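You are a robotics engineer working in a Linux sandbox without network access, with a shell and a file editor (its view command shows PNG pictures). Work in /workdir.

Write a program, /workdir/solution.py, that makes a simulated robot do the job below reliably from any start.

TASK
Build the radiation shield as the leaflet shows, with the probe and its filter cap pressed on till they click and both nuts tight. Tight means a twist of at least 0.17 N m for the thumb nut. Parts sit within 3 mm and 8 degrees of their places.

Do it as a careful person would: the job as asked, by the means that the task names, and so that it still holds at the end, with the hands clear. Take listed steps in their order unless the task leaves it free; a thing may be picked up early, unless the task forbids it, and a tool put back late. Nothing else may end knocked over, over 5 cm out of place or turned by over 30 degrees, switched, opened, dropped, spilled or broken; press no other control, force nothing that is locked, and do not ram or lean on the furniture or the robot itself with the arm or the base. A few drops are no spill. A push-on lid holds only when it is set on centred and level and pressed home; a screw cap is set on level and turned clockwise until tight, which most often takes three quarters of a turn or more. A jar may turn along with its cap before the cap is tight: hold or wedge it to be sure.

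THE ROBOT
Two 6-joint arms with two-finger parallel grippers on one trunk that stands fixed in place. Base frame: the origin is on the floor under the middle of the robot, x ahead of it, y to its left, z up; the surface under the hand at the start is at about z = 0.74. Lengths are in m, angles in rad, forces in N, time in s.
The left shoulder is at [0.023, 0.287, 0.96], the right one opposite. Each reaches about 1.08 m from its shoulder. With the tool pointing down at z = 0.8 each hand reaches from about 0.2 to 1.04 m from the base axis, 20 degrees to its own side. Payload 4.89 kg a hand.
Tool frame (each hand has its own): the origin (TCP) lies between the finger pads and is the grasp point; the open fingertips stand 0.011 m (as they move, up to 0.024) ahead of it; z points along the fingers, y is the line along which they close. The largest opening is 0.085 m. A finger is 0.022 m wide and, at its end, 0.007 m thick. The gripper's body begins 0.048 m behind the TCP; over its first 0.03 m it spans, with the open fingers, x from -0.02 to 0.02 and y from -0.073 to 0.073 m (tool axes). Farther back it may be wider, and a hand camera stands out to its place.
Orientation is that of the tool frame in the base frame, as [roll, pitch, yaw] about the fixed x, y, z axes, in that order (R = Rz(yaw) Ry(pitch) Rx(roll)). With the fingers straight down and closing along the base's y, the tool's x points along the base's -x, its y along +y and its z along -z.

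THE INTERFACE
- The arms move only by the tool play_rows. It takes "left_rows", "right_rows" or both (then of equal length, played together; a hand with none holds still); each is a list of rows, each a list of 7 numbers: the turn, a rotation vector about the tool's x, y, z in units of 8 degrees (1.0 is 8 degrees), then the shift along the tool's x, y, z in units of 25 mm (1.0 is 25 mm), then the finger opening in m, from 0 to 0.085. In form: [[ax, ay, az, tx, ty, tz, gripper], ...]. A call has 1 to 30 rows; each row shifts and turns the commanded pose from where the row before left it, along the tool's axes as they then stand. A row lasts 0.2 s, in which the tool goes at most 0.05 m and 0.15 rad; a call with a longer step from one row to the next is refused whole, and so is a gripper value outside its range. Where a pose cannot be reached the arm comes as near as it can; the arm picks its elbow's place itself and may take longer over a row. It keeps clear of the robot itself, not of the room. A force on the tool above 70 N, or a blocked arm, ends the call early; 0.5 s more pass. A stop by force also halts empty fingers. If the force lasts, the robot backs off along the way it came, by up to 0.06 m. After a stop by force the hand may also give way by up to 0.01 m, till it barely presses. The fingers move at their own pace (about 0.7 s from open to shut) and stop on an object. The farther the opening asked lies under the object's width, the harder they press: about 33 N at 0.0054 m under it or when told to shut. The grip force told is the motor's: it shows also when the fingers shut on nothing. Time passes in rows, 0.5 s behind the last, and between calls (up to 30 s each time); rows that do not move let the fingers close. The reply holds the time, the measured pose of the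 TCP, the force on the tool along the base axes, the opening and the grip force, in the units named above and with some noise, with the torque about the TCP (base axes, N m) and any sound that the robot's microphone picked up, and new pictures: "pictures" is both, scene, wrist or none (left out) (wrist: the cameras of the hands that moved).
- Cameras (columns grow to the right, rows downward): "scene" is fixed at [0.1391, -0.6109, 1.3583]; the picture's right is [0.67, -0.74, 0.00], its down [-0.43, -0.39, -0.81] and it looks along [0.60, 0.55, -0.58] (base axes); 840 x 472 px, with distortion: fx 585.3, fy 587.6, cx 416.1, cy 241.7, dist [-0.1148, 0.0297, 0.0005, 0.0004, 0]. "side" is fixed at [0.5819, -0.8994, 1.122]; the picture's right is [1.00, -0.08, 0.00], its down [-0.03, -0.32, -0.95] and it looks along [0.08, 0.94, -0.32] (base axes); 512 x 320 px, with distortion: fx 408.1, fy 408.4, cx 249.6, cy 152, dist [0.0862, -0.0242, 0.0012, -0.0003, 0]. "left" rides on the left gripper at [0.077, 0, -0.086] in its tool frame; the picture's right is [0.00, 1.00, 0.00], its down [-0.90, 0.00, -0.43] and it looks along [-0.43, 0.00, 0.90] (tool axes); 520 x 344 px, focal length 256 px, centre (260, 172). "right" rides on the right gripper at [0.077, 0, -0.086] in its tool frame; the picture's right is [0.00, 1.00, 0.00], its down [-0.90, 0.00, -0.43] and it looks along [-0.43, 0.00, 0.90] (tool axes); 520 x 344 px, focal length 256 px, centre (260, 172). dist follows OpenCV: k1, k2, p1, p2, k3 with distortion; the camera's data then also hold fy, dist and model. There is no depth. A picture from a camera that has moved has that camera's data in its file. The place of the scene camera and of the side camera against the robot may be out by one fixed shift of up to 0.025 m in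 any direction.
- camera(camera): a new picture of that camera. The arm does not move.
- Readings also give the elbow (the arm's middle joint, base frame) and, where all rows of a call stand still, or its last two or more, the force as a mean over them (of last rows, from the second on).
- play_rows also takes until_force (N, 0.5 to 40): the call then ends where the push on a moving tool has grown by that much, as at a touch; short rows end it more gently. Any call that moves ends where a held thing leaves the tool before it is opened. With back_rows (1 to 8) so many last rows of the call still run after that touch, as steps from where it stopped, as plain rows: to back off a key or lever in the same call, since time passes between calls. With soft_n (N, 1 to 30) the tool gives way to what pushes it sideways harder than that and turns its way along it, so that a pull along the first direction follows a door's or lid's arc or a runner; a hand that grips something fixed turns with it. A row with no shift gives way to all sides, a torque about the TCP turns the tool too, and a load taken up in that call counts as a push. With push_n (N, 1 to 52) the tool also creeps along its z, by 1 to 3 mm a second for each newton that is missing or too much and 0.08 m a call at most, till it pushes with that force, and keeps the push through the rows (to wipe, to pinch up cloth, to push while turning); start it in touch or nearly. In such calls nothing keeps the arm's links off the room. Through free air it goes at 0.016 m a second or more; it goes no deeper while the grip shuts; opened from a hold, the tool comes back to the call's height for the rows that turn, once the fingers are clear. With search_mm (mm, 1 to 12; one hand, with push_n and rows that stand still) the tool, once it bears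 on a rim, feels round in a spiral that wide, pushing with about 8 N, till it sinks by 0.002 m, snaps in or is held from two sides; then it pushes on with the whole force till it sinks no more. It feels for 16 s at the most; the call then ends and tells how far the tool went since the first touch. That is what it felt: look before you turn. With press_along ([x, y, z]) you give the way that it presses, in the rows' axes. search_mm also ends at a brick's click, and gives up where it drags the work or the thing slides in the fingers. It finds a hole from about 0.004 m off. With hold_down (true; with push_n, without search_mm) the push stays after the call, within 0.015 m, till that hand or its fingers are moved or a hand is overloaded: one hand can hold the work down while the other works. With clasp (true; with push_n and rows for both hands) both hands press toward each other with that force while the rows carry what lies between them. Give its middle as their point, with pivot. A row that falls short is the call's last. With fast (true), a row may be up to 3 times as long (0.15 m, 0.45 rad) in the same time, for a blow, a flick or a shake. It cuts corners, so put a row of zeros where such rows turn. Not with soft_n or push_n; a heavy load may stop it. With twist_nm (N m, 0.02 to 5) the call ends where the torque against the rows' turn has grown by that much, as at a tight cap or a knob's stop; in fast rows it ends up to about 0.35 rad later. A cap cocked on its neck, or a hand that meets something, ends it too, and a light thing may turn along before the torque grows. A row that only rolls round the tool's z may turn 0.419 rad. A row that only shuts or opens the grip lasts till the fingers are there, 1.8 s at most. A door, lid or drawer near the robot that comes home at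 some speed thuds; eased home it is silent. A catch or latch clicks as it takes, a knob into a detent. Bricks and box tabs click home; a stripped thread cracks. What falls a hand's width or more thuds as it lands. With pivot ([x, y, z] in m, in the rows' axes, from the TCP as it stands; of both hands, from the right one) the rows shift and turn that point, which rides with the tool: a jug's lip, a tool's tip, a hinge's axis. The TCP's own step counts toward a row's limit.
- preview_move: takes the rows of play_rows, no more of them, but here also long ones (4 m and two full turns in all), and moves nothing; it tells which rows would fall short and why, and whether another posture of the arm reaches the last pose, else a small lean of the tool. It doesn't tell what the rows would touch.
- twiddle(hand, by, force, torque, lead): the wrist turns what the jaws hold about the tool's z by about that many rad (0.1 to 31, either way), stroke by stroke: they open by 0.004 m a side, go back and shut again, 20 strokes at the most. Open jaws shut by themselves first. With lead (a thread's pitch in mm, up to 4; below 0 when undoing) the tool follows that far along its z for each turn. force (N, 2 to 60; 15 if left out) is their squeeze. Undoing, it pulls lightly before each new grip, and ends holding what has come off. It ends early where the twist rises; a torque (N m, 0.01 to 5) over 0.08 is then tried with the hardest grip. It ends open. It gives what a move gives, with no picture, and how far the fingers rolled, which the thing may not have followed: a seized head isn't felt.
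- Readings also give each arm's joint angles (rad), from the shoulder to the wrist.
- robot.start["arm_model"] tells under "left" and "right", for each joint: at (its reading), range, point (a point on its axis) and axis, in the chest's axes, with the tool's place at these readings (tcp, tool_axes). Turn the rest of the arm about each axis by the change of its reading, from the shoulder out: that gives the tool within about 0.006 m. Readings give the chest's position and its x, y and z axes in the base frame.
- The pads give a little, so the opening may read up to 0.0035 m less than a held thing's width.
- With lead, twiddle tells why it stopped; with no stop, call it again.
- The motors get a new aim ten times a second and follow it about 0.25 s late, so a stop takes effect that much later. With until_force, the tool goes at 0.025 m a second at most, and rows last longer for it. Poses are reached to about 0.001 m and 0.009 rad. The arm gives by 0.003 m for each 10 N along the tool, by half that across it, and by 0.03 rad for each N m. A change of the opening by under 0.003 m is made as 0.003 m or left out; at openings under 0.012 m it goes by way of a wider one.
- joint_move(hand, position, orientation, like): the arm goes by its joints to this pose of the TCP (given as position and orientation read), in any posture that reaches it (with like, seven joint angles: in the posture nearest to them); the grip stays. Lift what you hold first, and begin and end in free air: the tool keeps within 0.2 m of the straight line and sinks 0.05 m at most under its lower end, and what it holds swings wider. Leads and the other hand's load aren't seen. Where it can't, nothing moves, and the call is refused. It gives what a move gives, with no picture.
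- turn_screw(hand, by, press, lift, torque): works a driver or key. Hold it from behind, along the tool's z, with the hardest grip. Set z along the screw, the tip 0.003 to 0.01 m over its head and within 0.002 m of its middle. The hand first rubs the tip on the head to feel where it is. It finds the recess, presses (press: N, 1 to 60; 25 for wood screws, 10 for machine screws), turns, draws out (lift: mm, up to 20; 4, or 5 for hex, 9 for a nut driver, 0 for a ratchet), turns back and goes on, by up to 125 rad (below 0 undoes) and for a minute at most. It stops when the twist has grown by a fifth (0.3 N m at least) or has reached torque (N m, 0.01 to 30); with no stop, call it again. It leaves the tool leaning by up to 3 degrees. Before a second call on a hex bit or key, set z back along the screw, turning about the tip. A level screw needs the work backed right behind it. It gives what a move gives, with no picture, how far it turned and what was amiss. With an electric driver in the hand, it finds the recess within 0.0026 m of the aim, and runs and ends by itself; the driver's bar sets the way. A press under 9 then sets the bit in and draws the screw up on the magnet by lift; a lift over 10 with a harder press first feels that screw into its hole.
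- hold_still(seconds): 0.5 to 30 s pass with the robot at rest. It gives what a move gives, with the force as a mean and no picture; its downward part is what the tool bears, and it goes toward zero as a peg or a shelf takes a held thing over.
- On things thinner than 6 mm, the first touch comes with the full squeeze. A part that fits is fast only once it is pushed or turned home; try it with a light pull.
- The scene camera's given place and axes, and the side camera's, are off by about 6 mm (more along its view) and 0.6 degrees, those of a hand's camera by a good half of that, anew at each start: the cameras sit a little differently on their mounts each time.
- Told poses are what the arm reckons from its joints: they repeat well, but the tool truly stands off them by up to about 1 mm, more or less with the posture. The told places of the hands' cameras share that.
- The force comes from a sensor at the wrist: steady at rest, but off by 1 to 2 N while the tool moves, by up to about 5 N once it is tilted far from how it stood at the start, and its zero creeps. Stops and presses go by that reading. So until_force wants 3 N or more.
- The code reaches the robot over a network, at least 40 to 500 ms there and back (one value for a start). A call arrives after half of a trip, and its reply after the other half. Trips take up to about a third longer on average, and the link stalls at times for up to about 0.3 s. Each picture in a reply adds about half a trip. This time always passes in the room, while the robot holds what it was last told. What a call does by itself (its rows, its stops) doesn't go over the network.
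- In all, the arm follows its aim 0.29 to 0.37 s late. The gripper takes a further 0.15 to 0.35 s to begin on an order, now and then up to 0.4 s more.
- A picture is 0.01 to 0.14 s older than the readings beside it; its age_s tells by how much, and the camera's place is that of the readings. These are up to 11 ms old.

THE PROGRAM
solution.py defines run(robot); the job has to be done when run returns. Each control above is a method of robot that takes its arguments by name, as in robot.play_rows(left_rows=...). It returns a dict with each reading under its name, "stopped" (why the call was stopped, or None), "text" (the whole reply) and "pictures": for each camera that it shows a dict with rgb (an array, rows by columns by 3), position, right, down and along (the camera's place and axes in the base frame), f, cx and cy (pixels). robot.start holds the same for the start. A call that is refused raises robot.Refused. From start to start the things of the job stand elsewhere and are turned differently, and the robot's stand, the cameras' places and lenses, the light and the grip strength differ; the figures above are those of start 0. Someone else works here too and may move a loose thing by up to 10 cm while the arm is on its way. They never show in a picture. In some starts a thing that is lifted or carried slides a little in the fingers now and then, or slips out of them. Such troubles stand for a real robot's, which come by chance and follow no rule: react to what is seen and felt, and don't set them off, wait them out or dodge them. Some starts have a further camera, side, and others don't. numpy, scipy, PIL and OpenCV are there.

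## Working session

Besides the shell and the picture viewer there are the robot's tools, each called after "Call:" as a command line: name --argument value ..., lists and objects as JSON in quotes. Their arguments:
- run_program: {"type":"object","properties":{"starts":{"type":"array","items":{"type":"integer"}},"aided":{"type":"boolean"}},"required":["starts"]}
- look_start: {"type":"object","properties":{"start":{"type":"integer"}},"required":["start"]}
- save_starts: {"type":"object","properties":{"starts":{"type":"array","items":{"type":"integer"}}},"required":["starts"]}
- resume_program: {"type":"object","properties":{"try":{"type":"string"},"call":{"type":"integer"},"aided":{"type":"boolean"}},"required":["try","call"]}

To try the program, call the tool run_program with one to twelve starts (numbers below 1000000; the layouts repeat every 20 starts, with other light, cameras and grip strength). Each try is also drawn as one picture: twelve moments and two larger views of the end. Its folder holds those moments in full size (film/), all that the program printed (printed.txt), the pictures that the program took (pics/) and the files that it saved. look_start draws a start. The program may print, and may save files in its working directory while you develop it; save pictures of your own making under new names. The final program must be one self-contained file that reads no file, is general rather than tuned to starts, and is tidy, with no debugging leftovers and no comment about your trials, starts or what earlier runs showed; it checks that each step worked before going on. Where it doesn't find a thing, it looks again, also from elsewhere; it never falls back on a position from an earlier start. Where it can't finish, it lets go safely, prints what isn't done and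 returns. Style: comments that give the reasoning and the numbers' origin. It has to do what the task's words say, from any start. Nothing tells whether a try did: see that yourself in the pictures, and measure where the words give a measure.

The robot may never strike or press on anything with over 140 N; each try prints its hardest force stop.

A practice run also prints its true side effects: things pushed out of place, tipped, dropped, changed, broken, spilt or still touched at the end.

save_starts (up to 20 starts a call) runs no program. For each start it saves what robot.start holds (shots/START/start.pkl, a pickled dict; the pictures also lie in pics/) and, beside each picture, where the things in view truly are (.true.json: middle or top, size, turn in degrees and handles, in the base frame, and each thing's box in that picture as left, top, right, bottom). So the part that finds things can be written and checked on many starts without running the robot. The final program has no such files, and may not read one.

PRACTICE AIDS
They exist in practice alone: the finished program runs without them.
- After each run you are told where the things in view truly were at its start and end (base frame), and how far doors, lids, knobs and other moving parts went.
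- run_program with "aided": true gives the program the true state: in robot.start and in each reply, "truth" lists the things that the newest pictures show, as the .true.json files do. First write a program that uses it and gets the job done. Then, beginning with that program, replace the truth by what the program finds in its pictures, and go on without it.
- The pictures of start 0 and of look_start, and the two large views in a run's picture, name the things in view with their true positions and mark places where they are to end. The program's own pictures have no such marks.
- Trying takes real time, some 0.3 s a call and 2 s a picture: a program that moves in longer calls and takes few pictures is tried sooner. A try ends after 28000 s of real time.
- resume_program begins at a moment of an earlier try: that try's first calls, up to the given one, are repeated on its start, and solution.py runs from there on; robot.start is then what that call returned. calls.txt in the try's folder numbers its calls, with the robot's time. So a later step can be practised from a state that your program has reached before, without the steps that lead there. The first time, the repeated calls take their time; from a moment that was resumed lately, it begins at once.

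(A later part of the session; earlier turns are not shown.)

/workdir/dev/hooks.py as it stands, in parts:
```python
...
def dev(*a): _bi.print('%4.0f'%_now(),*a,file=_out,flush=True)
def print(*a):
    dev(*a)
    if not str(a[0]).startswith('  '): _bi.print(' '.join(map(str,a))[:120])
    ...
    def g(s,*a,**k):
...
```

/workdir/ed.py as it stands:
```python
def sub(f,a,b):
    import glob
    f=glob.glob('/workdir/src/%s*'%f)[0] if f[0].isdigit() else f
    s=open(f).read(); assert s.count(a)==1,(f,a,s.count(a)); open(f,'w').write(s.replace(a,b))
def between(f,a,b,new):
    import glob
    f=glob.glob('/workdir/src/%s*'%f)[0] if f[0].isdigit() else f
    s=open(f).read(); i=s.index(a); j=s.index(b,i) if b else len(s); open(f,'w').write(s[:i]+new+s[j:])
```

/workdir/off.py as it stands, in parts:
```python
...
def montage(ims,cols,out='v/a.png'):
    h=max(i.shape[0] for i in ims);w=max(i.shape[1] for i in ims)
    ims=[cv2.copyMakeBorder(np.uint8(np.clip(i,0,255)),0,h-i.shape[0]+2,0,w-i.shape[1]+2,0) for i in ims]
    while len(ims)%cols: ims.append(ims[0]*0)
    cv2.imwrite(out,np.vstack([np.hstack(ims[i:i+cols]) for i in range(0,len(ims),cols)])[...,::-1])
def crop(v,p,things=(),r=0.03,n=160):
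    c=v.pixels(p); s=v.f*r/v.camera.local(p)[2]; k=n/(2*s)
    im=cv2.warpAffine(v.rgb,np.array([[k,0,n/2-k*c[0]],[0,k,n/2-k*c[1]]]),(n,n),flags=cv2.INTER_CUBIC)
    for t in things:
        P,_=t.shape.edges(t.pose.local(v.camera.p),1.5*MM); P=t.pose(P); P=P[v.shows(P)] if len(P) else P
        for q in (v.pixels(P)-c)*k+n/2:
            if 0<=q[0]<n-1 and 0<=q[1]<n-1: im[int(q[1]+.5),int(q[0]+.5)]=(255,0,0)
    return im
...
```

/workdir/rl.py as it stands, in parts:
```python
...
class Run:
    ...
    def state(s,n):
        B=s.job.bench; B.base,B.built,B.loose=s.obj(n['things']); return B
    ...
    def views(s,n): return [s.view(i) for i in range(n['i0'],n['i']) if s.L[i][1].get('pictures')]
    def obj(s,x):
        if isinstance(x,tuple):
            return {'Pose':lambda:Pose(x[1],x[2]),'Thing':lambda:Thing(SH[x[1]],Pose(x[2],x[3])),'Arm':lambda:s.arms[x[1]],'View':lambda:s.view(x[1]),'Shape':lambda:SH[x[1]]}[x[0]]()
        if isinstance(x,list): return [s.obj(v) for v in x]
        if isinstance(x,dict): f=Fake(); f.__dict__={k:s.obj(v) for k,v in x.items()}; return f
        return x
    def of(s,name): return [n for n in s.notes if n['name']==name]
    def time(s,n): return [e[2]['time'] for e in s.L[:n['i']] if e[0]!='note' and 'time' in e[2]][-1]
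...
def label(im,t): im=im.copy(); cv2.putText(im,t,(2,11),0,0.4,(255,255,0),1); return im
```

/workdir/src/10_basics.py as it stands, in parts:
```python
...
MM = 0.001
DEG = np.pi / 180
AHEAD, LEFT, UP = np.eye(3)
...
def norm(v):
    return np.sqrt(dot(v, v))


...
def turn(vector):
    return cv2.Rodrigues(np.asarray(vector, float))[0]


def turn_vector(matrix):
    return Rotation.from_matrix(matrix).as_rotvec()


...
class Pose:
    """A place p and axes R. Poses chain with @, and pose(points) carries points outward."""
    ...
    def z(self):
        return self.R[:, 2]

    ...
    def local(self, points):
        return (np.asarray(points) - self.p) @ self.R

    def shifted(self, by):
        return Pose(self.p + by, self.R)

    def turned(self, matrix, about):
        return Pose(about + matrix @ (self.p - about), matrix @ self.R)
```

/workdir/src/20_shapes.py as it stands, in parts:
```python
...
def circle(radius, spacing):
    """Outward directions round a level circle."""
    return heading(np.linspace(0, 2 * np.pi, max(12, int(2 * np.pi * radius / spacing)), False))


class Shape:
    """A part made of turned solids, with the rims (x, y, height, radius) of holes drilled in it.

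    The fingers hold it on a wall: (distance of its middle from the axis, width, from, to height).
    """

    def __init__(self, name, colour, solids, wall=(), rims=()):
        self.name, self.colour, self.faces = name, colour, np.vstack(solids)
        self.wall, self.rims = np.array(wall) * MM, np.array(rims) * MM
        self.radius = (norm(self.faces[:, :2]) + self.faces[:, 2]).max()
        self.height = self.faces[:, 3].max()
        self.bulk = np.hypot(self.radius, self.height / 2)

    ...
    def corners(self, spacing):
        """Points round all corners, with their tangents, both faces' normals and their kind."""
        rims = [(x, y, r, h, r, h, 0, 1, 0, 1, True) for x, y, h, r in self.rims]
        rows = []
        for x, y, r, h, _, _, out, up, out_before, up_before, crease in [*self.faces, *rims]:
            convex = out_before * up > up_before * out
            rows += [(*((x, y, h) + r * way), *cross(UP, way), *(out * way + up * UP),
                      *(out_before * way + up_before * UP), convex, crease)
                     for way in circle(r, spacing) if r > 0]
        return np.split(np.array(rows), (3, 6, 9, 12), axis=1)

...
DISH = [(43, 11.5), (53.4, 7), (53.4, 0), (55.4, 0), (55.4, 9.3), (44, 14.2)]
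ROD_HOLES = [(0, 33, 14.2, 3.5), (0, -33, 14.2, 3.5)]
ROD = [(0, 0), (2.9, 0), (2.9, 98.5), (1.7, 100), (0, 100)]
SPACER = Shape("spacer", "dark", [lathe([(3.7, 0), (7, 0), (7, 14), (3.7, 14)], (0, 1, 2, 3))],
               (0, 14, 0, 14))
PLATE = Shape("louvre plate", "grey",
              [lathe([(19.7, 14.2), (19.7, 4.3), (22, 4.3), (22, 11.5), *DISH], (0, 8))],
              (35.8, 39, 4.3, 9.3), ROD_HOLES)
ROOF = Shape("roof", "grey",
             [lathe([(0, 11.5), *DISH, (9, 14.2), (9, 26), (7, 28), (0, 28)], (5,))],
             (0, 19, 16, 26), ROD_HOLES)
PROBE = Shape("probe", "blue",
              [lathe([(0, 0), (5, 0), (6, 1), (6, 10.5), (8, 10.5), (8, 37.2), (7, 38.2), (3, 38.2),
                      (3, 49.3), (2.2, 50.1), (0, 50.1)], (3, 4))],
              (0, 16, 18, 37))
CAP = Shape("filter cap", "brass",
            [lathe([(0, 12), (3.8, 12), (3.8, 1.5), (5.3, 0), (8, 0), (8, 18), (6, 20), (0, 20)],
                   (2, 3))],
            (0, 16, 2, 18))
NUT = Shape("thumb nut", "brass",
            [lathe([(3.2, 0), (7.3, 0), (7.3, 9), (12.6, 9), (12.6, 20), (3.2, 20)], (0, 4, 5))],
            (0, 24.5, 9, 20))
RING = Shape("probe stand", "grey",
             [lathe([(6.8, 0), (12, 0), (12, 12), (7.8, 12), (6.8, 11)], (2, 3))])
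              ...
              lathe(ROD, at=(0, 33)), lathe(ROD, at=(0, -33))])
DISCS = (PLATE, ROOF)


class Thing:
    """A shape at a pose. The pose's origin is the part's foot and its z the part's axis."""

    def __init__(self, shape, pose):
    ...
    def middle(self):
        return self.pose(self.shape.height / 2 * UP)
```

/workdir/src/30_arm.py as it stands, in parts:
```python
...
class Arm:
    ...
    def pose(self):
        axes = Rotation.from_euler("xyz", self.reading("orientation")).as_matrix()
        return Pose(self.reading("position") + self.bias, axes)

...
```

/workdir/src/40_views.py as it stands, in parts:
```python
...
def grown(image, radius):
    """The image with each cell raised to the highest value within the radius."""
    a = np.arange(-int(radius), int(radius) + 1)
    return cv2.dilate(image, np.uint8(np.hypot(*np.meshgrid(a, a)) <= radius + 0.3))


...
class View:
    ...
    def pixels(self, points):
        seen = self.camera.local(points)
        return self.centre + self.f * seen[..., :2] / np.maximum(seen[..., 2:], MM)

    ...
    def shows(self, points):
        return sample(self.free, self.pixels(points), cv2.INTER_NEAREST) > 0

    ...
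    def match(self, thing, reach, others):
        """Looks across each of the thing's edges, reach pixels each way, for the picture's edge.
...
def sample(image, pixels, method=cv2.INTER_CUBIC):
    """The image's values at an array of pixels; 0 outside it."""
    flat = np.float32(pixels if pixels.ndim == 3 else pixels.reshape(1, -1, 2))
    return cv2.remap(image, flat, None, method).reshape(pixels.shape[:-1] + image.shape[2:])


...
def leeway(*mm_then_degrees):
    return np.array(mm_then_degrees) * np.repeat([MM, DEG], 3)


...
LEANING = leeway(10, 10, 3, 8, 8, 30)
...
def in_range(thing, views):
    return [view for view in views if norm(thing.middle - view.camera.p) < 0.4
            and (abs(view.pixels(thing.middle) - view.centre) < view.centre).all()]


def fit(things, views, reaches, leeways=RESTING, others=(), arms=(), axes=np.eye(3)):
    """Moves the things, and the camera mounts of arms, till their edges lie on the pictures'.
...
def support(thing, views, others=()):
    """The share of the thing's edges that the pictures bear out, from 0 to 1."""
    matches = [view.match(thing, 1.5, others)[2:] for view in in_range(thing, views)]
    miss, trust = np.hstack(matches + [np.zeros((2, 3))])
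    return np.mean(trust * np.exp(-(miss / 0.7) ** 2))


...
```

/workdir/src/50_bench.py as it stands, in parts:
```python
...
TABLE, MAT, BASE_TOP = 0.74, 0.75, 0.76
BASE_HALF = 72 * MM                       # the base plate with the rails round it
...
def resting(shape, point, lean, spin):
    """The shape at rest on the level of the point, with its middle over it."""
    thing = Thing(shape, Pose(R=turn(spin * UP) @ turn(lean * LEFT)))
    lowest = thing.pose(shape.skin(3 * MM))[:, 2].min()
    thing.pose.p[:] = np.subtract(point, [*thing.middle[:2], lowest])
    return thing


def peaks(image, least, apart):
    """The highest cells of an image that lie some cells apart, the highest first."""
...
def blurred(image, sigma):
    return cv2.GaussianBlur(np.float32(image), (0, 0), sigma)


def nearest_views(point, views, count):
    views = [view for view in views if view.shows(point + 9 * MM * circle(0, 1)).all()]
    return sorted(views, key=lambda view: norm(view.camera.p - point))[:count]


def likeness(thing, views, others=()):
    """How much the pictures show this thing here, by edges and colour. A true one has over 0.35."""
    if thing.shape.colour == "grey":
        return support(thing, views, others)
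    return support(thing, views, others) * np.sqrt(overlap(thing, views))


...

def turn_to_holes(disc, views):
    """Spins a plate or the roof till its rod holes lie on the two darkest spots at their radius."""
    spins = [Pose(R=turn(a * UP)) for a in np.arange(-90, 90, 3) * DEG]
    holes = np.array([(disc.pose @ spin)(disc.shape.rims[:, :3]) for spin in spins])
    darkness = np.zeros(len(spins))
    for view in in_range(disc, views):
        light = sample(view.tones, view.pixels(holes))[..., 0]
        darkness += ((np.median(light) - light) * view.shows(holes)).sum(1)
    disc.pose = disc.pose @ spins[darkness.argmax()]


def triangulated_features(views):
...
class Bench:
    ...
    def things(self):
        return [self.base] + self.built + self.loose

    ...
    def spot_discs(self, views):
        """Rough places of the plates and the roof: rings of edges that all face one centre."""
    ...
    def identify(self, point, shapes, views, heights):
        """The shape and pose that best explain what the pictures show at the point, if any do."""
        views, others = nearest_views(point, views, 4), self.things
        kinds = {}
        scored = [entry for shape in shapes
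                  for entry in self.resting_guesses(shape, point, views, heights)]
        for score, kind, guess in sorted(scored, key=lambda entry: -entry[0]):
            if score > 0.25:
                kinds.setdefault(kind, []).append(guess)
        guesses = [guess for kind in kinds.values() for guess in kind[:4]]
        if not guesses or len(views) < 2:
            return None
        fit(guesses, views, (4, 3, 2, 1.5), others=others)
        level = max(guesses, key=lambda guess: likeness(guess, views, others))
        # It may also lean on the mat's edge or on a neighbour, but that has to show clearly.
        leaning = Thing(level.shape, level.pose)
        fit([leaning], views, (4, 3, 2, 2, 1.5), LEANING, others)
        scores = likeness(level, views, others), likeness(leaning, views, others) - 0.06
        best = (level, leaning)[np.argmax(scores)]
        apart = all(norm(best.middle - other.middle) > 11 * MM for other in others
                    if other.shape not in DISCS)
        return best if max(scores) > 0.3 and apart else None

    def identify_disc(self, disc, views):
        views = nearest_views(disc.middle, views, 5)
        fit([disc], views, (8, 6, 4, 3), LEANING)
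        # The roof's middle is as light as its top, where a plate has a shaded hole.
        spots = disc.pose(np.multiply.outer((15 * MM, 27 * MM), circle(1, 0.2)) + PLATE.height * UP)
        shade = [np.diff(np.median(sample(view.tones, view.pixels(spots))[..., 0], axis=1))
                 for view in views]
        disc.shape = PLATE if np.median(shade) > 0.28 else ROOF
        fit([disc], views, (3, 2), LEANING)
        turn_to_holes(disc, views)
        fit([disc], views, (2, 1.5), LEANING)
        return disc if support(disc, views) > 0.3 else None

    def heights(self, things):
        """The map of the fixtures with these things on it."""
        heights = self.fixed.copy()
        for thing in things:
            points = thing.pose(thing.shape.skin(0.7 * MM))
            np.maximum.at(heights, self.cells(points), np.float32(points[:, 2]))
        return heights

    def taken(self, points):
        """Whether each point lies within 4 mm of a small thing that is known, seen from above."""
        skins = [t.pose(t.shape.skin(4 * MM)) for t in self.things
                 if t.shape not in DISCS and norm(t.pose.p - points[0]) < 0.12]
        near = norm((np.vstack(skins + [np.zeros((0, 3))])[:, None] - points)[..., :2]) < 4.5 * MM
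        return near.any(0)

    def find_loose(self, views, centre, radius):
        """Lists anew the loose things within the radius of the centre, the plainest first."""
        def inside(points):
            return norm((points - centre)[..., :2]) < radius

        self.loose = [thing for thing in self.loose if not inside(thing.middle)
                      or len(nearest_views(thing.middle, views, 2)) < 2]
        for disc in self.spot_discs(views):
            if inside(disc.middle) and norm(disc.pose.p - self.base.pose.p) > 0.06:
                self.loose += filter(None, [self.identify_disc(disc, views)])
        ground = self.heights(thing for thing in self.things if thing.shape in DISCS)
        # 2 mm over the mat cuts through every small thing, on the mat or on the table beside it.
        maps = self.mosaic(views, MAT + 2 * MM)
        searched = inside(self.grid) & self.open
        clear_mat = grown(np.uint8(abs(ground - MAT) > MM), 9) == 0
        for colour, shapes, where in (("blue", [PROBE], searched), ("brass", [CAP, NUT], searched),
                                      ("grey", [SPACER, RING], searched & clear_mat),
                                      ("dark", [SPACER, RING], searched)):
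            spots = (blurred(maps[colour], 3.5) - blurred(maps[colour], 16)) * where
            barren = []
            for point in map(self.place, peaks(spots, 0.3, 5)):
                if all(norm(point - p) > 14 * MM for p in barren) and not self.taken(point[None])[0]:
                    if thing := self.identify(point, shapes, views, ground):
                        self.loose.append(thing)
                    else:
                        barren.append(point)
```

View /workdir/v/a.png

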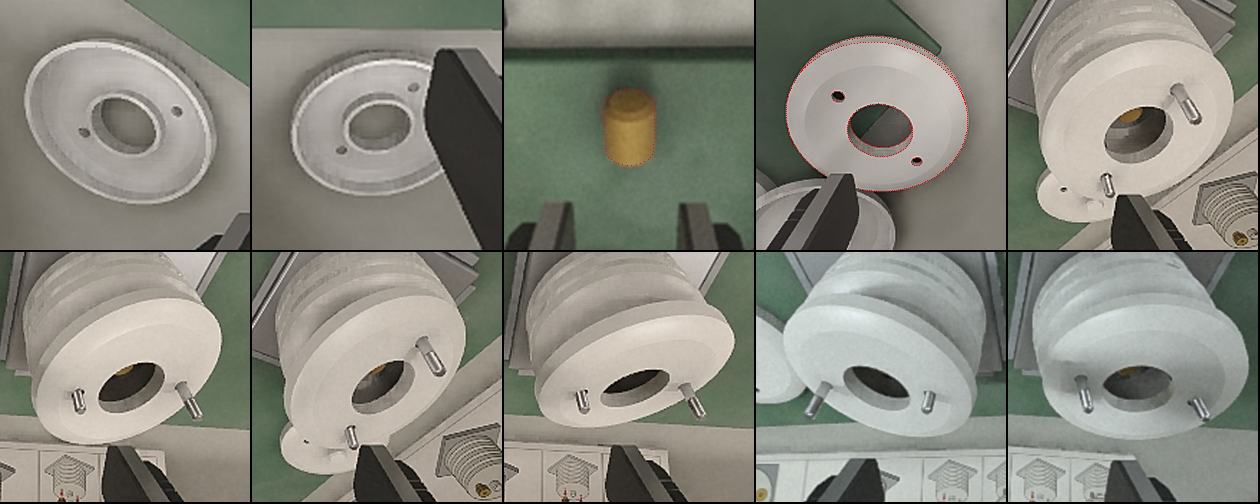

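```bash
cd /workdir && cat > stats.py <<'E'
import sys,glob,re,collections,numpy as np
D=collections.defaultdict(list); num=lambda s:[float(x) for x in re.findall(r'-?\d+\.?\d*',s)]
for f in sorted(glob.glob('runs/%s_*/dev.txt'%sys.argv[1])):
    st=f.split('start')[1].split('/')[0]; kind=None
    for l in open(f):
        w=l.split(); odd=False
        if len(w)<2: continue
        if w[1]=='PICK': kind=w[2]
        elif w[1]=='hover': v=num(l); D['hover',kind].append(v[1]); odd=v[1]<.35 or max(map(abs,v[2:5]))>1.5
        elif w[1]=='sight': v=num(l); D['sight',kind].append(v[1]); odd=v[1]<.35 or max(map(abs,v[2:8]))>1.6
        elif w[1]=='try': v=num(l); D['try',kind].append(v[1]); odd=v[1]>1
        elif w[1]=='rub': v=num(l); D['rub',kind].append(v[1]); odd=v[1]>1
        elif w[1]=='built':
            v=num(l); sc=max(v[5:-1]); D['built',w[2]].append(sc); D['dz',w[2]].append(v[3]); odd=sc<.4 or v[4]>4 or v[-1]<2 or (v[3]>2.5 and w[2] not in('probe','thumb'))
        if odd: print(st,kind,' '.join(w)[:110])
for k,v in sorted(D.items()): print(k,len(v),np.bincount(np.int32(v)) if k[0] in('try','rub') else np.percentile(v,(0,10,50,100)).round(2))
E
python stats.py 014; grep -h " tw " runs/014_start100/dev.txt | cut -c1-100
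```

```text
105 louvre 1008 built louvre plate [-0.6 1.8 11. ] 3.5 [0.13 0.16 0.21] 0.21 2
108 louvre 646 built louvre plate [ 0.4 -1. 55.9] 1.5 [0.1 0.09 0.07] 0.75 2
108 louvre 666 built louvre plate [-0.1 -1. 55.9] 3.5 [0.1 0.08 0.09] 0.74 2
110 spacer 377 hover 0.0 [ 0. 0. -0.]
110 louvre 1431 built louvre plate [-0.3 -2.3 14.6] 8.0 [0.17 0.18 0.35] 0.42 2
110 louvre 1452 built louvre plate [-0.9 -0.4 20.2] 0.6 [0.11 0.12 0.17] 0.18 2
112 roof 1105 built roof [ 0.1 -1.3 3.8] 4.4 [0.31 0.7 0.29] 0.24 2
112 thumb 1165 try 2 depth 9.3 short 1.7 [-0.6 -0.5] [-1.4 -3.6 4.6]
118 filter 484 try 2 depth -3.9 short 15.0 [0.2 0.3] [ 1.9 -1.1 0.8]
118 filter 488 try 3 depth -1.9 short 13.0 [-0.4 0.1] [ 1.7 -0.2 -1.7]
118 filter 492 try 4 depth -3.3 short 14.4 [0.2 0.3] [ 1.8 -0.5 -1.5]
118 filter 498 try 5 depth 6.9 short 4.2 [0.5 1. ] [ 1.8 -0.5 0.3]
119 louvre 851 built louvre plate [-0.3 -0.9 39.6] 4.2 [0.1 0.06 0.06] 0.75 2
119 roof 1271 built roof [-0.2 1.2 3.9] 4.9 [0.3 0.66 0.23] 0.22 2
('built', 'filter') 20 [0.77 0.78 0.84 0.87]
('built', 'louvre') 43 [0.18 0.66 0.75 0.85]
('built', 'probe') 22 [0.59 0.61 0.64 0.7 ]
('built', 'roof') 9 [0.63 0.64 0.66 0.7 ]
('built', 'spacer') 94 [0.45 0.53 0.6  0.69]
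('built', 'thumb') 28 [0.66 0.72 0.75 0.82]
('dz', 'filter') 20 [-1.   -0.71  0.    1.  ]
('dz', 'louvre') 43 [-0.2   0.32  0.8  55.9 ]
('dz', 'probe') 22 [0.   0.11 3.9  8.4 ]
('dz', 'roof') 9 [0.7  0.86 1.2  3.9 ]
('dz', 'spacer') 94 [-1.2 -0.4  0.1  1.7]
('dz', 'thumb') 28 [0.5  0.97 4.2  7.7 ]
('hover', 'filter') 14 [0.66 0.77 0.87 0.91]
('hover', 'louvre') 41 [0.77 0.79 0.85 0.91]
('hover', 'probe') 14 [0.65 0.67 0.74 0.83]
('hover', 'roof') 7 [0.73 0.74 0.79 0.81]
('hover', 'spacer') 98 [0.   0.74 0.84 0.92]
('hover', 'thumb') 14 [0.75 0.76 0.82 0.88]
('sight', 'filter') 11 [0.54 0.55 0.68 0.8 ]
('sight', 'louvre') 39 [0.54 0.64 0.71 0.8 ]
('sight', 'probe') 12 [0.47 0.48 0.56 0.71]
('sight', 'roof') 7 [0.68 0.69 0.73 0.77]
('sight', 'spacer') 95 [0.55 0.61 0.68 0.87]
('sight', 'thumb') 16 [0.55 0.79 0.86 0.93]
('try', 'filter') 15 [10  1  1  1  1  1]
('try', 'louvre') 39 [39]
('try', 'probe') 12 [10  2]
('try', 'roof') 7 [7]
('try', 'spacer') 95 [94  1]
('try', 'thumb') 17 [14  2  1]
1174    tw None 12.008 [-0.2 -0.4  0.7]
1226    tw None 12.008 [-0.8 -0.2  0.4]
1277    tw None 12.008 [-1.1 -0.4  0.7]
1304    tw the twist at the wrist rose to the torque asked for 2.897 [-1.1  0.2  1.2]
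1396    tw None 12.008 [-0.6  0.5  0.2]
1446    tw None 12.008 [-0.8  0.9  0.2]
1498    tw None 12.008 [-0.5  0.9 -0.5]
1525    tw the twist at the wrist rose to the torque asked for 2.915 [-0.2  0.5  0.9]
```

```bash
cd /workdir && cat > lost.py <<'E'
exec(open('rl.py').read())
ims=[]
for d in sorted(glob.glob('runs/%s_*'%sys.argv[1])):
    R=Run(d[5:].replace('start','')); prev=None
    for n in R.notes:
        if not n['things']: continue
        now=R.obj(n['things'])[2]
        if n['name']=='inspect':
            tgt=R.obj(n['before'])[0]
            for a,b,w in((prev,now,'lost'),(now,prev,'new')):
                for t in a:
                    if not any(u.shape is t.shape and norm(u.middle-t.middle)<.012 for u in b):
                        print(R.name,'%.0f'%R.time(n),w,t.shape.name,(t.middle/MM).round(),'from target %.0f'%(norm(t.middle-tgt.middle)/MM),tgt.shape.name)
                        ims+=[label(crop(v,t.middle,[t],max(.03,t.shape.radius*1.3),130),R.name[4:]+w) for v in R.views(n)[:2]]
        prev=now
if ims: montage(ims,10)
E
python lost.py 014
```

```text
014_100 281 new filter cap [708. 212. 758.] from target 1 filter cap
014_100 1053 new spacer [805. -73. 769.] from target 104 roof
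014_102 202 new probe [ 482. -194.  758.] from target 2 probe
014_102 1178 new spacer [ 611. -124.  767.] from target 102 roof
014_102 1178 new spacer [ 636. -113.  768.] from target 108 roof
014_102 1219 lost thumb nut [ 740. -329.  751.] from target 54 thumb nut
014_102 1219 new filter cap [ 740. -328.  748.] from target 55 thumb nut
014_102 1219 new filter cap [ 740. -339.  746.] from target 44 thumb nut
014_104 986 new spacer [ 632. -165.  768.] from target 105 roof
014_105 287 new filter cap [405.  96. 758.] from target 1 filter cap
014_105 453 lost spacer [ 332. -488.  746.] from target 0 spacer
014_108 199 new probe [459. 218. 758.] from target 2 probe
014_108 358 lost spacer [ 690. -240.  747.] from target 0 spacer
014_108 1128 new spacer [557. -73. 770.] from target 89 roof
014_112 201 new spacer [569. -45. 757.] from target 254 probe
014_112 236 new probe [ 577. -125.  758.] from target 1 probe
014_112 1075 lost roof [ 745. -170.  765.] from target 0 roof
014_112 1075 new roof [ 701. -138.  764.] from target 54 roof
014_112 1075 new spacer [716. -74. 768.] from target 100 roof
014_117 933 new filter cap [ 658. -361.  758.] from target 65 spacer
014_117 1120 new spacer [652. 205. 757.] from target 1 spacer
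014_117 1440 lost filter cap [ 658. -361.  758.] from target 16 thumb nut
014_119 208 new probe [ 596. -296.  758.] from target 1 probe
014_119 1240 new spacer [742. -57. 768.] from target 99 roof
014_119 1240 new spacer [714. -71. 768.] from target 77 roof
```

View /workdir/v/a.png

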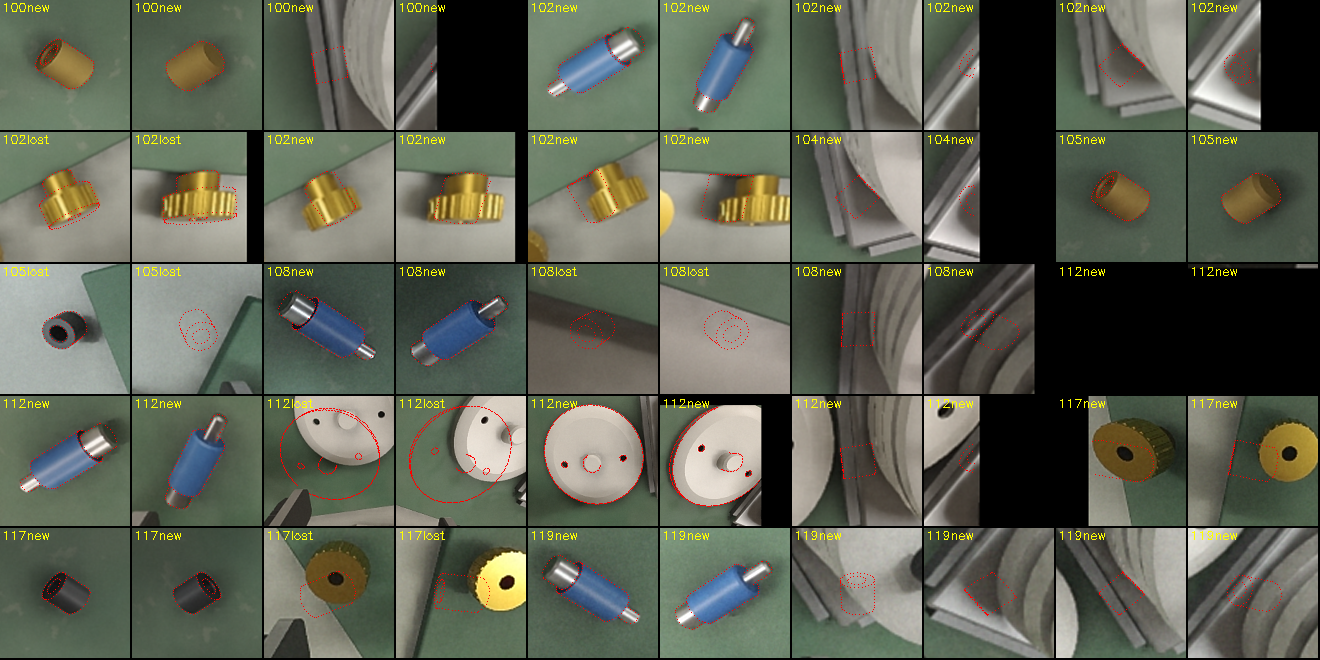

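```bash
cd /workdir && awk '$1>=453 && $1<=510' runs/014_start118/dev.txt | cut -c1-110; grep -h sight runs/014_start118/dev.txt | cut -c1-70 | tr -s ' '; grep -h -B3 "try 1" runs/014_start{112,100,102,104,105,108,110,117,119}/dev.txt | grep try | cut -c1-70; cat > t1.py <<'E'
exec(open('rl.py').read())
ims=[]; res=[]
for nm in('118','119','102'):
  R=Run('014_'+nm)
  for n in R.of('sight'):
    held,v=R.obj(n['after'])
    if held.shape in DISCS: continue
    seen=Thing(held.shape,v.tool@held.pose); s0=support(seen,[v]); G=[Thing(held.shape,seen.pose.turned(turn(a*DEG*v.tool.R[:,1]),seen.middle)) for a in(-20,0,20)]
    fit(G,[v],(3,2,1.5,1,1),leeway(3,1,3,.01,15,.01),axes=v.tool.R); g=max(G,key=lambda g:support(g,[v]))
    d=np.r_[(g.middle-seen.middle)@v.tool.R/MM,turn_vector(g.pose.R@seen.pose.R.T)@v.tool.R[:,1]/DEG]; res.append([*d,support(g,[v])-s0])
    if held.shape is not SPACER: print(nm,held.shape.name,'%.2f %.2f'%(s0,support(g,[v])),d.round(1))
    if nm=='118' and held.shape is CAP: ims+=[crop(v,seen.middle,[t],.03,260) for t in(seen,g)]
print(np.mean(res,0),np.std(res,0),np.max(res,0))
montage(ims,4)
E
python t1.py
```

```text
 453 PICK filter cap right at [ 581. -330.  758.] lean 90 t14>-74 az90 x-6 d2 g5 dr0
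 459    hover 0.91 [-0. -0. -0.]
 469    sight 0.54 [-0.9  0.  -0.7] [-0.  0. -0.] 15.1
 469    base [550.1 -60.4] -0.1 0.73 1
 473    try 0 depth -4.2 short 15.3 [0.5 0.3] [ 2.  -0.3 -0.9]
 476    sight 0.55 [0.2 0.3 0.1] [-0.  0. -0.] 15.7
 476    base [550.3 -60.4] -0.1 0.77 1
 479    try 1 depth -4.0 short 15.1 [ 0.3 -0.3] [ 2.  -0.5 -0.3]
 484    try 2 depth -3.9 short 15.0 [0.2 0.3] [ 1.9 -1.1  0.8]
 488    try 3 depth -1.9 short 13.0 [-0.4  0.1] [ 1.7 -0.2 -1.7]
 492    try 4 depth -3.3 short 14.4 [0.2 0.3] [ 1.8 -0.5 -1.5]
 498    try 5 depth 6.9 short 4.2 [0.5 1. ] [ 1.8 -0.5  0.3]
 177 sight 0.51 [0.1 0.2 0. ] [ 0. -0. 0.] 16.0
 185 sight 0.56 [ 0. -0.1 0. ] [ 0. -0. 0.] 16.0
 469 sight 0.54 [-0.9 0. -0.7] [-0. 0. -0.] 15.1
 476 sight 0.55 [0.2 0.3 0.1] [-0. 0. -0.] 15.7
 570 sight 0.68 [-0.3 -0.1 -0.2] [-0. -0. 0.] 14.0
 618 sight 0.7 [-0.2 -0. -0.1] [-0. -0. 0.] 14.0
 778 sight 0.74 [ 0.2 0.3 -0.3] [-0.4 -0.1 0.8] 37.5
 833 sight 0.65 [-0.4 -0.2 -0.3] [-0. -0. 0.] 13.2
 882 sight 0.67 [-0.2 -0.1 -0.1] [-0. -0. 0.] 13.7
1036 sight 0.75 [ 0. -0.4 -0.1] [-0. 0.1 -1. ] 37.5
1085 sight 0.71 [-0.3 -0.1 -0.2] [-0. -0. 0.] 14.0
1129 sight 0.68 [-0. -0.1 -0. ] [-0. -0. 0.] 13.2
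1177 sight 0.71 [ 0.5 -0.5 -0.3] [0. 0.2 0.3] 37.5
1225 sight 0.62 [-0.1 0.3 -0.1] [ 0. -0. 0.] 13.2
1267 sight 0.62 [-0.2 0.1 -0.2] [0. 0. 0.] 13.7
 398    try 0 depth 1.6 short 65.9 [0.7 0.2] [-0.5 -0.5  0.9]
 415    try 1 depth 68.9 short -1.4 [-0.  -0.1] [ 0.2 -0.4  0.2]
1151    try 0 depth 1.2 short 9.8 [-0.4 -0.5] [-0.1 -0.7  0.3]
1159    try 1 depth -0.2 short 11.2 [-0.2 -0.6] [ 0.7 -0.2  0.7]
1204    try 0 depth 1.4 short 9.6 [-0.3 -0.4] [ 0.9 -0.6 -0.6]
1212    try 1 depth 8.9 short 2.1 [-0.3 -0.1] [-0.3 -1.2  5.1]
 230    try 0 depth 1.8 short 6.2 [-0.1  0.2] [0.  1.5 2.6]
 238    try 1 depth 3.0 short 5.0 [0.1 0. ] [-1.8  0.1 -1.3]
118 probe 0.51 0.57 [-0.1 -0.   0.  -1.4]
118 probe 0.56 0.57 [ 0.4 -0.1 -0.5 -0.9]
118 filter cap 0.54 0.80 [ 0.2  0.2  0.1 13. ]
118 filter cap 0.55 0.84 [ 0.  -0.1 -0.3 10.2]
119 probe 0.48 0.57 [ -1.7   0.2   0.3 -15.2]
119 probe 0.47 0.56 [ 0.3  0.1 -0.8  5.3]
119 filter cap 0.68 0.75 [-1.1  0.2  2.8 -7.2]
119 thumb nut 0.85 0.90 [-1.1  0.   1.5  0. ]
119 thumb nut 0.93 0.93 [-0.1 -0.   0.1 -0.1]
102 probe 0.57 0.58 [-0.1 -0.1  0.1 -0. ]
102 filter cap 0.80 0.90 [ 0.3 -0.  -0.7  6. ]
102 thumb nut 0.81 0.90 [-1.2  0.   1.7  0.6]
102 thumb nut 0.77 0.78 [-0.7 -0.   0.9  0.6]
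[-0.65  0.02  0.77 -0.22  0.05] [0.45 0.07 0.66 3.99 0.06] [ 0.37  0.23  2.78 12.98  0.28]
```

View /workdir/v/a.png

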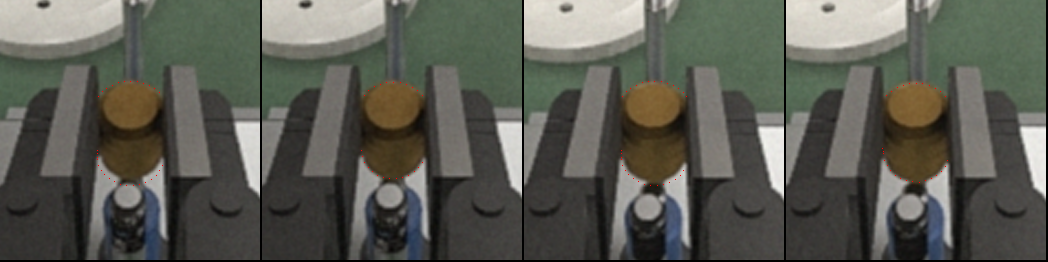

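```bash
cd /workdir && cp -r src src_014 && python - <<'E'
from ed import *
# shapes
sub('20','''        rims = [(x, y, r, h, r, h, 0, 1, 0, 1, True) for x, y, h, r in self.rims]''',
'''        rims = [(x, y, r, h, r, h, 0, up, 0, up, True)
                for x, y, r, *ends in self.holes for h, up in zip(ends, (-1, 1))]''')
sub('20','with the rims (x, y, height, radius) of holes drilled in it.','with holes (x, y, radius, from, to height) drilled in it.')
sub('20','wall=(), rims=()','wall=(), holes=()')
sub('20','self.wall, self.rims = np.array(wall) * MM, np.array(rims) * MM','self.wall, self.holes = np.array(wall) * MM, np.array(holes) * MM')
sub('20','ROD_HOLES = [(0, 33, 14.2, 3.5), (0, -33, 14.2, 3.5)]','ROD_HOLES = [(0, 33, 3.5, 11.5, 14.2), (0, -33, 3.5, 11.5, 14.2)]')
sub('20','(22, 11.5), *DISH], (0, 8))]','(22, 11.5), *DISH],\n                     (0, 1, 2, 6, 7, 8))]')
sub('20','(0, 28)], (5,))]','(0, 28)], (3, 4, 5))]')
sub('20','DISCS = (PLATE, ROOF)\n','''DISCS = (PLATE, ROOF)
KIT = {PROBE: 1, CAP: 1, SPACER: 10, PLATE: 4, ROOF: 1, NUT: 2, RING: 1}

# The wall by which the roof is held when it lies on its knob.
SKIRT = np.array((53.9, 3.5, 0, 5)) * MM
''')
sub('20','''        return self.pose(self.shape.height / 2 * UP)''','''        return self.pose(self.shape.height / 2 * UP)

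    @property
    def overturned(self):
        return self.pose.z[2] < -0.5

    def turned(self, vector):
        return Thing(self.shape, self.pose.turned(turn(vector), self.middle))''')
# bench
sub('50','(disc.shape.rims[:, :3])','(disc.shape.holes[:, (0, 1, 4)])')
between('50','    def identify_disc','    def heights','''    def identify_disc(self, disc, views):
        """The plate or roof at a rough place, either way up, if the pictures bear it out."""
        views = nearest_views(disc.middle, views, 5)
        fit([disc], views, (8, 6, 4, 3), LEANING)
        # The roof's middle is as light as its top, where a plate has a shaded hole.
        spots = disc.pose(np.multiply.outer((15 * MM, 27 * MM), circle(1, 0.2)) + PLATE.height * UP)
        shade = [np.diff(np.median(sample(view.tones, view.pixels(spots))[..., 0], axis=1))
                 for view in views]
        disc.shape = PLATE if np.median(shade) > 0.28 else ROOF
        guesses = [disc]
        settle_disc(disc, views)
        if support(disc, views) < 0.6:
            # After a fall it may lean on something or lie on its back; the roof then tips by 20 deg.
            leans = [np.zeros(3), *20 * DEG * circle(0, 1)[::2]]
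            for shape, roll in itertools.product(DISCS, (0, np.pi)):
                level = resting(shape, [*disc.middle[:2], MAT - 3 * MM], roll, 0)
                tries = [level.turned(lean) for lean in leans]
                fit(tries, views, (8, 6, 4, 3), LEANING)
                guesses.append(max(tries, key=lambda guess: support(guess, views)))
                settle_disc(guesses[-1], views)
        best = max(guesses, key=lambda guess: support(guess, views) + 0.04 * (guess is disc))
        print("   disc", best.middle.round(3), [round(support(g, views), 2) for g in guesses]) if len(guesses) > 1 else 0
        return best if support(best, views) > 0.3 else None

''')
sub('50','''def turn_to_holes(disc, views):
    """Spins a plate or the roof till its rod holes lie on the two darkest spots at their radius."""
''','''def settle_disc(disc, views):
    """Fits a plate or the roof finely, its rod holes on the two darkest spots at their radius."""
    fit([disc], views, (3, 2), LEANING)
''')
sub('50','''    disc.pose = disc.pose @ spins[darkness.argmax()]
''','''    disc.pose = disc.pose @ spins[darkness.argmax()]
    fit([disc], views, (2, 1.5), LEANING)
''')
sub('50','''        return best if max(scores) > 0.3 and apart else None''','''        # The base's shadows and rails look much like spacers, and the kit has only so many things.
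        doubtful = (abs(self.base.pose.local(best.middle)[:2]).max() < BASE_HALF
                    or sum(other.shape is best.shape for other in others) >= KIT[best.shape])
        return best if max(scores) > (0.45 if doubtful else 0.3) and apart else None''')
sub('50','''        def inside(points):
            return norm((points - centre)[..., :2]) < radius
''','''        def inside(point, margin=0.0):
            return norm((point - centre)[:2]) < radius + margin
''')
sub('50','''            if inside(disc.middle) and norm(disc.pose.p - self.base.pose.p) > 0.06:
''','''            known = [self.base.pose.p] + [t.middle for t in self.loose if t.shape in DISCS]
            if inside(disc.middle, 0.02) and norm(disc.middle - known).min() > 0.05:
''')
between('50','        searched = inside(self.grid)','','''        clear_mat = self.open & (grown(np.uint8(abs(ground - MAT) > MM), 9) == 0)
        built = [thing.shape for thing in self.built]
        for colour, shapes, where in (("blue", [PROBE], self.open), ("brass", [CAP, NUT], self.open),
                                      ("grey", [SPACER, RING], clear_mat),
                                      ("dark", [SPACER, RING], self.open)):
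            shapes = [shape for shape in shapes if built.count(shape) < KIT[shape]]
            spots = (blurred(maps[colour], 3.5) - blurred(maps[colour], 16)) * where
            barren = []
            for point in map(self.place, peaks(spots, 0.3, 5)):
                if (inside(point, 0.012) and all(norm(point - p) > 0.014 for p in barren)
                        and not self.taken(point[None])[0]):
                    if thing := self.identify(point, shapes, views, ground):
                        self.loose.append(thing)
                    else:
                        barren.append(point)
''')
E
cat > t1.py <<'E'
exec(open('rl.py').read())
R=Run('014_118'); ims=[]
for n in R.of('survey')[2:6]:
    B=R.state(n); V=R.views(n); t0=time.time(); print([d.middle.round(2) for d in B.spot_discs(V)]); B.find_loose(V,B.mat.p,1)
    print('%.0fs'%(time.time()-t0),collections.Counter(t.shape.name for t in B.loose+B.built))
    for t in B.loose:
        if t.shape in DISCS and t.overturned: print(t.middle*1000,t.pose.z); ims+=[crop(v,t.middle,[t],.07,250) for v in nearest_views(t.middle,V,1)]
R=Run('014_102')
for k,n in enumerate(R.notes):
    if n['name']=='inspect' and 1170<R.time(n)<1225:
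        B=R.state(R.notes[k-1]); t=R.obj(n['before'])[0]; B.loose=[u for u in B.loose if u.shape is not SPACER]; V=R.views(n); B.find_loose(V,t.middle,.05+t.shape.radius); print([(u.shape.name,(u.middle/MM).round(),round(likeness(u,V,B.things),2)) for u in B.loose])
montage(ims,4)
E
python t1.py
```

```text
[array([ 0.6 , -0.22,  0.76]), array([0.4 , 0.03, 0.76]), array([0.68, 0.24, 0.76]), array([0.64, 0.09, 0.76]), array([0.72, 0.13, 0.76])]
   disc [0.71 0.13 0.77] [np.float64(0.39), np.float64(0.6), np.float64(0.66), np.float64(0.69), np.float64(0.61)]
12s Counter({'spacer': 10, 'louvre plate': 3, 'roof': 2, 'thumb nut': 2, 'probe stand': 1, 'probe': 1, 'filter cap': 1})
[array([ 0.6 , -0.22,  0.76]), array([ 0.56, -0.06,  0.76]), array([0.65, 0.16, 0.76]), array([0.64, 0.09, 0.76])]
   disc [0.64 0.16 0.78] [np.float64(0.39), np.float64(0.39), np.float64(0.27), np.float64(0.46), np.float64(0.44)]
   disc [0.64 0.09 0.76] [np.float64(0.56), np.float64(0.56), np.float64(0.27), np.float64(0.48), np.float64(0.18)]
13s Counter({'spacer': 10, 'roof': 2, 'louvre plate': 2, 'thumb nut': 2, 'probe stand': 1, 'probe': 1, 'filter cap': 1})
[array([ 0.6 , -0.22,  0.76]), array([ 0.56, -0.06,  0.76]), array([0.75, 0.15, 0.76])]
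12s Counter({'spacer': 10, 'louvre plate': 3, 'roof': 2, 'thumb nut': 2, 'probe stand': 1, 'probe': 1, 'filter cap': 1})
[array([ 0.6 , -0.22,  0.76]), array([ 0.56, -0.06,  0.76]), array([0.73, 0.16, 0.76])]
   disc [0.75 0.15 0.74] [np.float64(0.15), np.float64(0.29), np.float64(0.39), np.float64(0.25), np.float64(0.59)]
10s Counter({'spacer': 10, 'louvre plate': 3, 'roof': 2, 'thumb nut': 2, 'probe stand': 1, 'probe': 1, 'filter cap': 1})
[753.34 147.59 740.76] [ 0.03  0.01 -1.  ]
[('thumb nut', array([ 740., -329.,  751.]), np.float64(0.5)), ('thumb nut', array([ 747., -383.,  750.]), np.float64(0.59)), ('probe stand', array([ 600., -322.,  756.]), np.float64(0.5)), ('roof', array([ 644., -220.,  764.]), np.float64(0.73))]
[('probe stand', array([ 600., -322.,  756.]), np.float64(0.0)), ('thumb nut', array([ 740., -329.,  751.]), np.float64(0.64)), ('thumb nut', array([ 748., -382.,  750.]), np.float64(0.82))]
```

View /workdir/v/a.png

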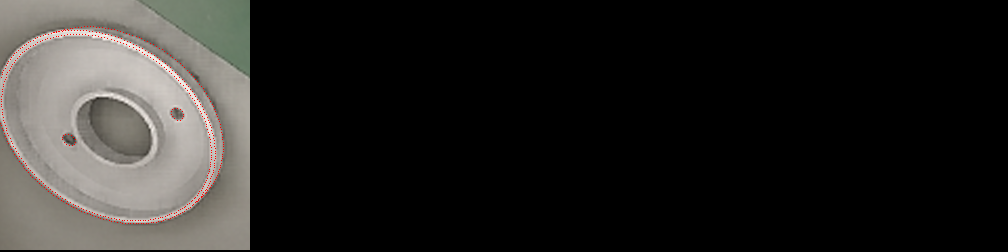

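```bash
cd /workdir && python - <<'E'
from ed import *
between('40','def support(','def overlap','''def agreement(thing, views, others=()):
    """For each step along the thing's edges, how well the pictures bear it out, from 0 to 1."""
    matches = [view.match(thing, 1.5, others)[2:] for view in in_range(thing, views)]
    miss, trust = np.hstack(matches + [np.zeros((2, 3))])
    return trust * np.exp(-(miss / 0.7) ** 2)


def support(thing, views, others=()):
    return agreement(thing, views, others).mean()


''')
between('50','    def identify_disc','    def heights','''    def identify_disc(self, rough, views):
        """The plate or roof at a rough place, either way up, if the pictures bear it out."""
        views = nearest_views(rough.middle, views, 5)
        best = settle_disc([Thing(PLATE, rough.pose)], views)
        if support(best, views) < 0.55:
            # After a fall it may lie on the bare table, or lean on something.
            leaning = [Thing(PLATE, rough.pose.shifted(0.012 * UP)).turned(lean)
                       for lean in 20 * DEG * circle(0, 1)[::2]]
            other = settle_disc(leaning + [Thing(PLATE, rough.pose.shifted(-0.008 * UP))], views)
            best = max(best, other, key=lambda disc: evidence(disc, views))
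        return best if support(best, views) > 0.3 else None

''')
between('50','def settle_disc','def triangulated','''def evidence(disc, views):
    """The length of edge that a guess explains, less some of what it claims in vain."""
    return np.sum(agreement(disc, views) - 0.15)


def turn_to_holes(disc, views):
    """Spins a plate or the roof till its rod holes lie on the two darkest spots at their radius."""
    spins = [Pose(R=turn(a * UP)) for a in np.arange(-90, 90, 3) * DEG]
    holes = np.array([(disc.pose @ spin)(disc.shape.holes[:, (0, 1, 4)]) for spin in spins])
    darkness = np.zeros(len(spins))
    for view in in_range(disc, views):
        light = sample(view.tones, view.pixels(holes))[..., 0]
        darkness += ((np.median(light) - light) * view.shows(holes)).sum(1)
    disc.pose = disc.pose @ spins[darkness.argmax()]


def settle_disc(guesses, views):
    """Fits the guesses, then the best of them as a plate and as the roof, either way up."""
    fit(guesses, views, (8, 6, 4, 3), LEANING)
    pose = max(guesses, key=lambda guess: evidence(guess, views)).pose
    # Turned over about this point, the skirt stays where it is.
    over = pose.turned(turn(np.pi * pose.R[:, 0]), pose(4.6 * MM * UP))
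    discs = [Thing(shape, way) for shape in DISCS for way in (pose, over)]
    fit(discs, views, (4, 3, 2), LEANING)
    for disc in discs:
        turn_to_holes(disc, views)
    fit(discs, views, (2, 1.5), LEANING)
    return max(discs, key=lambda disc: evidence(disc, views))


''')
E
cat > t1.py <<'E'
exec(open('rl.py').read())
_e=evidence; EV=[]
def evidence(d,v): EV.append(_e(d,v)); return EV[-1]
R=Run('014_118'); ims=[]
def go(R,n,show=False,near=None):
    B=R.state(n); V=R.views(n)
    if n['name']=='explore': V=V[2:]
    for d in B.spot_discs(V):
        if norm(d.middle-B.base.pose.p)<.05 or (near is not None and norm(d.middle-near)>.05): continue
        EV.clear(); t0=time.time(); t=B.identify_disc(d,V); E=np.round(EV[1:5]) if len(EV)<6 else np.round(EV[1:5]+EV[-6:-2])
        odd=len(EV)>6 or np.sort(E)[-2]>.9*E.max() or t.overturned
        if odd: print(R.name,n['name'],t and (t.shape.name,(t.middle/MM).round(),t.pose.z,'%.2f'%support(t,nearest_views(t.middle,V,5))),E,'%.1fs'%(time.time()-t0))
        if t and show and odd: ims.extend(crop(v,t.middle,[t],.075,250) for v in nearest_views(t.middle,V,1))
for n in R.of('survey')[2:6]: go(R,n,True)
for nm in('100','105','110','117'):
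    R=Run('014_'+nm); go(R,R.of('explore')[0])
    for n in R.of('inspect'):
        t=R.obj(n['before'])[0]
        if t.shape in DISCS: go(R,n,near=t.middle)
montage(ims,5)
E
python t1.py
```

```text
014_118 survey ('roof', array([ 594., -220.,  764.]), array([-0.01, -0.  ,  1.  ]), '0.73') [594. 404. 649. 495.] 0.2s
014_118 survey ('louvre plate', array([711., 131., 755.]), array([-0.2 , -0.15, -0.97]), '0.49') [237. 550. 258. 328. 196. 309. 159. 213.] 0.3s
014_118 survey ('roof', array([ 595., -220.,  764.]), array([-0.01,  0.  ,  1.  ]), '0.73') [614. 420. 669. 517.] 0.2s
014_118 survey ('louvre plate', array([639., 163., 773.]), array([-0.1 ,  0.27,  0.96]), '0.81') [ 588.  268.  345.  263. 1012.  561.  757.  530.] 0.5s
014_118 survey ('roof', array([ 595., -220.,  764.]), array([-0.01, -0.  ,  1.  ]), '0.71') [585. 389. 635. 478.] 0.2s
014_118 survey ('louvre plate', array([753., 147., 747.]), array([ 0.02,  0.  , -1.  ]), '0.61') [248. 411. 218. 282.] 0.1s
014_118 survey ('roof', array([ 595., -220.,  764.]), array([-0.01,  0.  ,  1.  ]), '0.71') [601. 411. 650. 509.] 0.2s
014_118 survey ('louvre plate', array([750., 149., 746.]), array([-0.1 ,  0.07, -0.99]), '0.34') [ 60. -10.  53.  13. 165. 267. 151. 213.] 0.3s
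014_100 explore ('roof', array([ 845., -169.,  764.]), array([-0.,  0.,  1.]), '0.76') [728. 480. 792. 588.] 0.2s
014_100 inspect ('roof', array([ 845., -169.,  763.]), array([-0.01, -0.  ,  1.  ]), '0.75') [409. 253. 454. 304.] 0.1s
014_105 explore ('roof', array([ 531., -266.,  764.]), array([-0.,  0.,  1.]), '0.76') [785. 509. 858. 618.] 0.2s
014_110 explore ('roof', array([ 885., -146.,  764.]), array([-0.,  0.,  1.]), '0.79') [742. 500. 804. 602.] 0.2s
014_117 explore ('roof', array([ 766., -172.,  764.]), array([-0.,  0.,  1.]), '0.80') [780. 517. 845. 629.] 0.2s
014_117 inspect ('roof', array([ 766., -172.,  764.]), array([-0.01, -0.  ,  1.  ]), '0.82') [450. 295. 499. 348.] 0.1s
```

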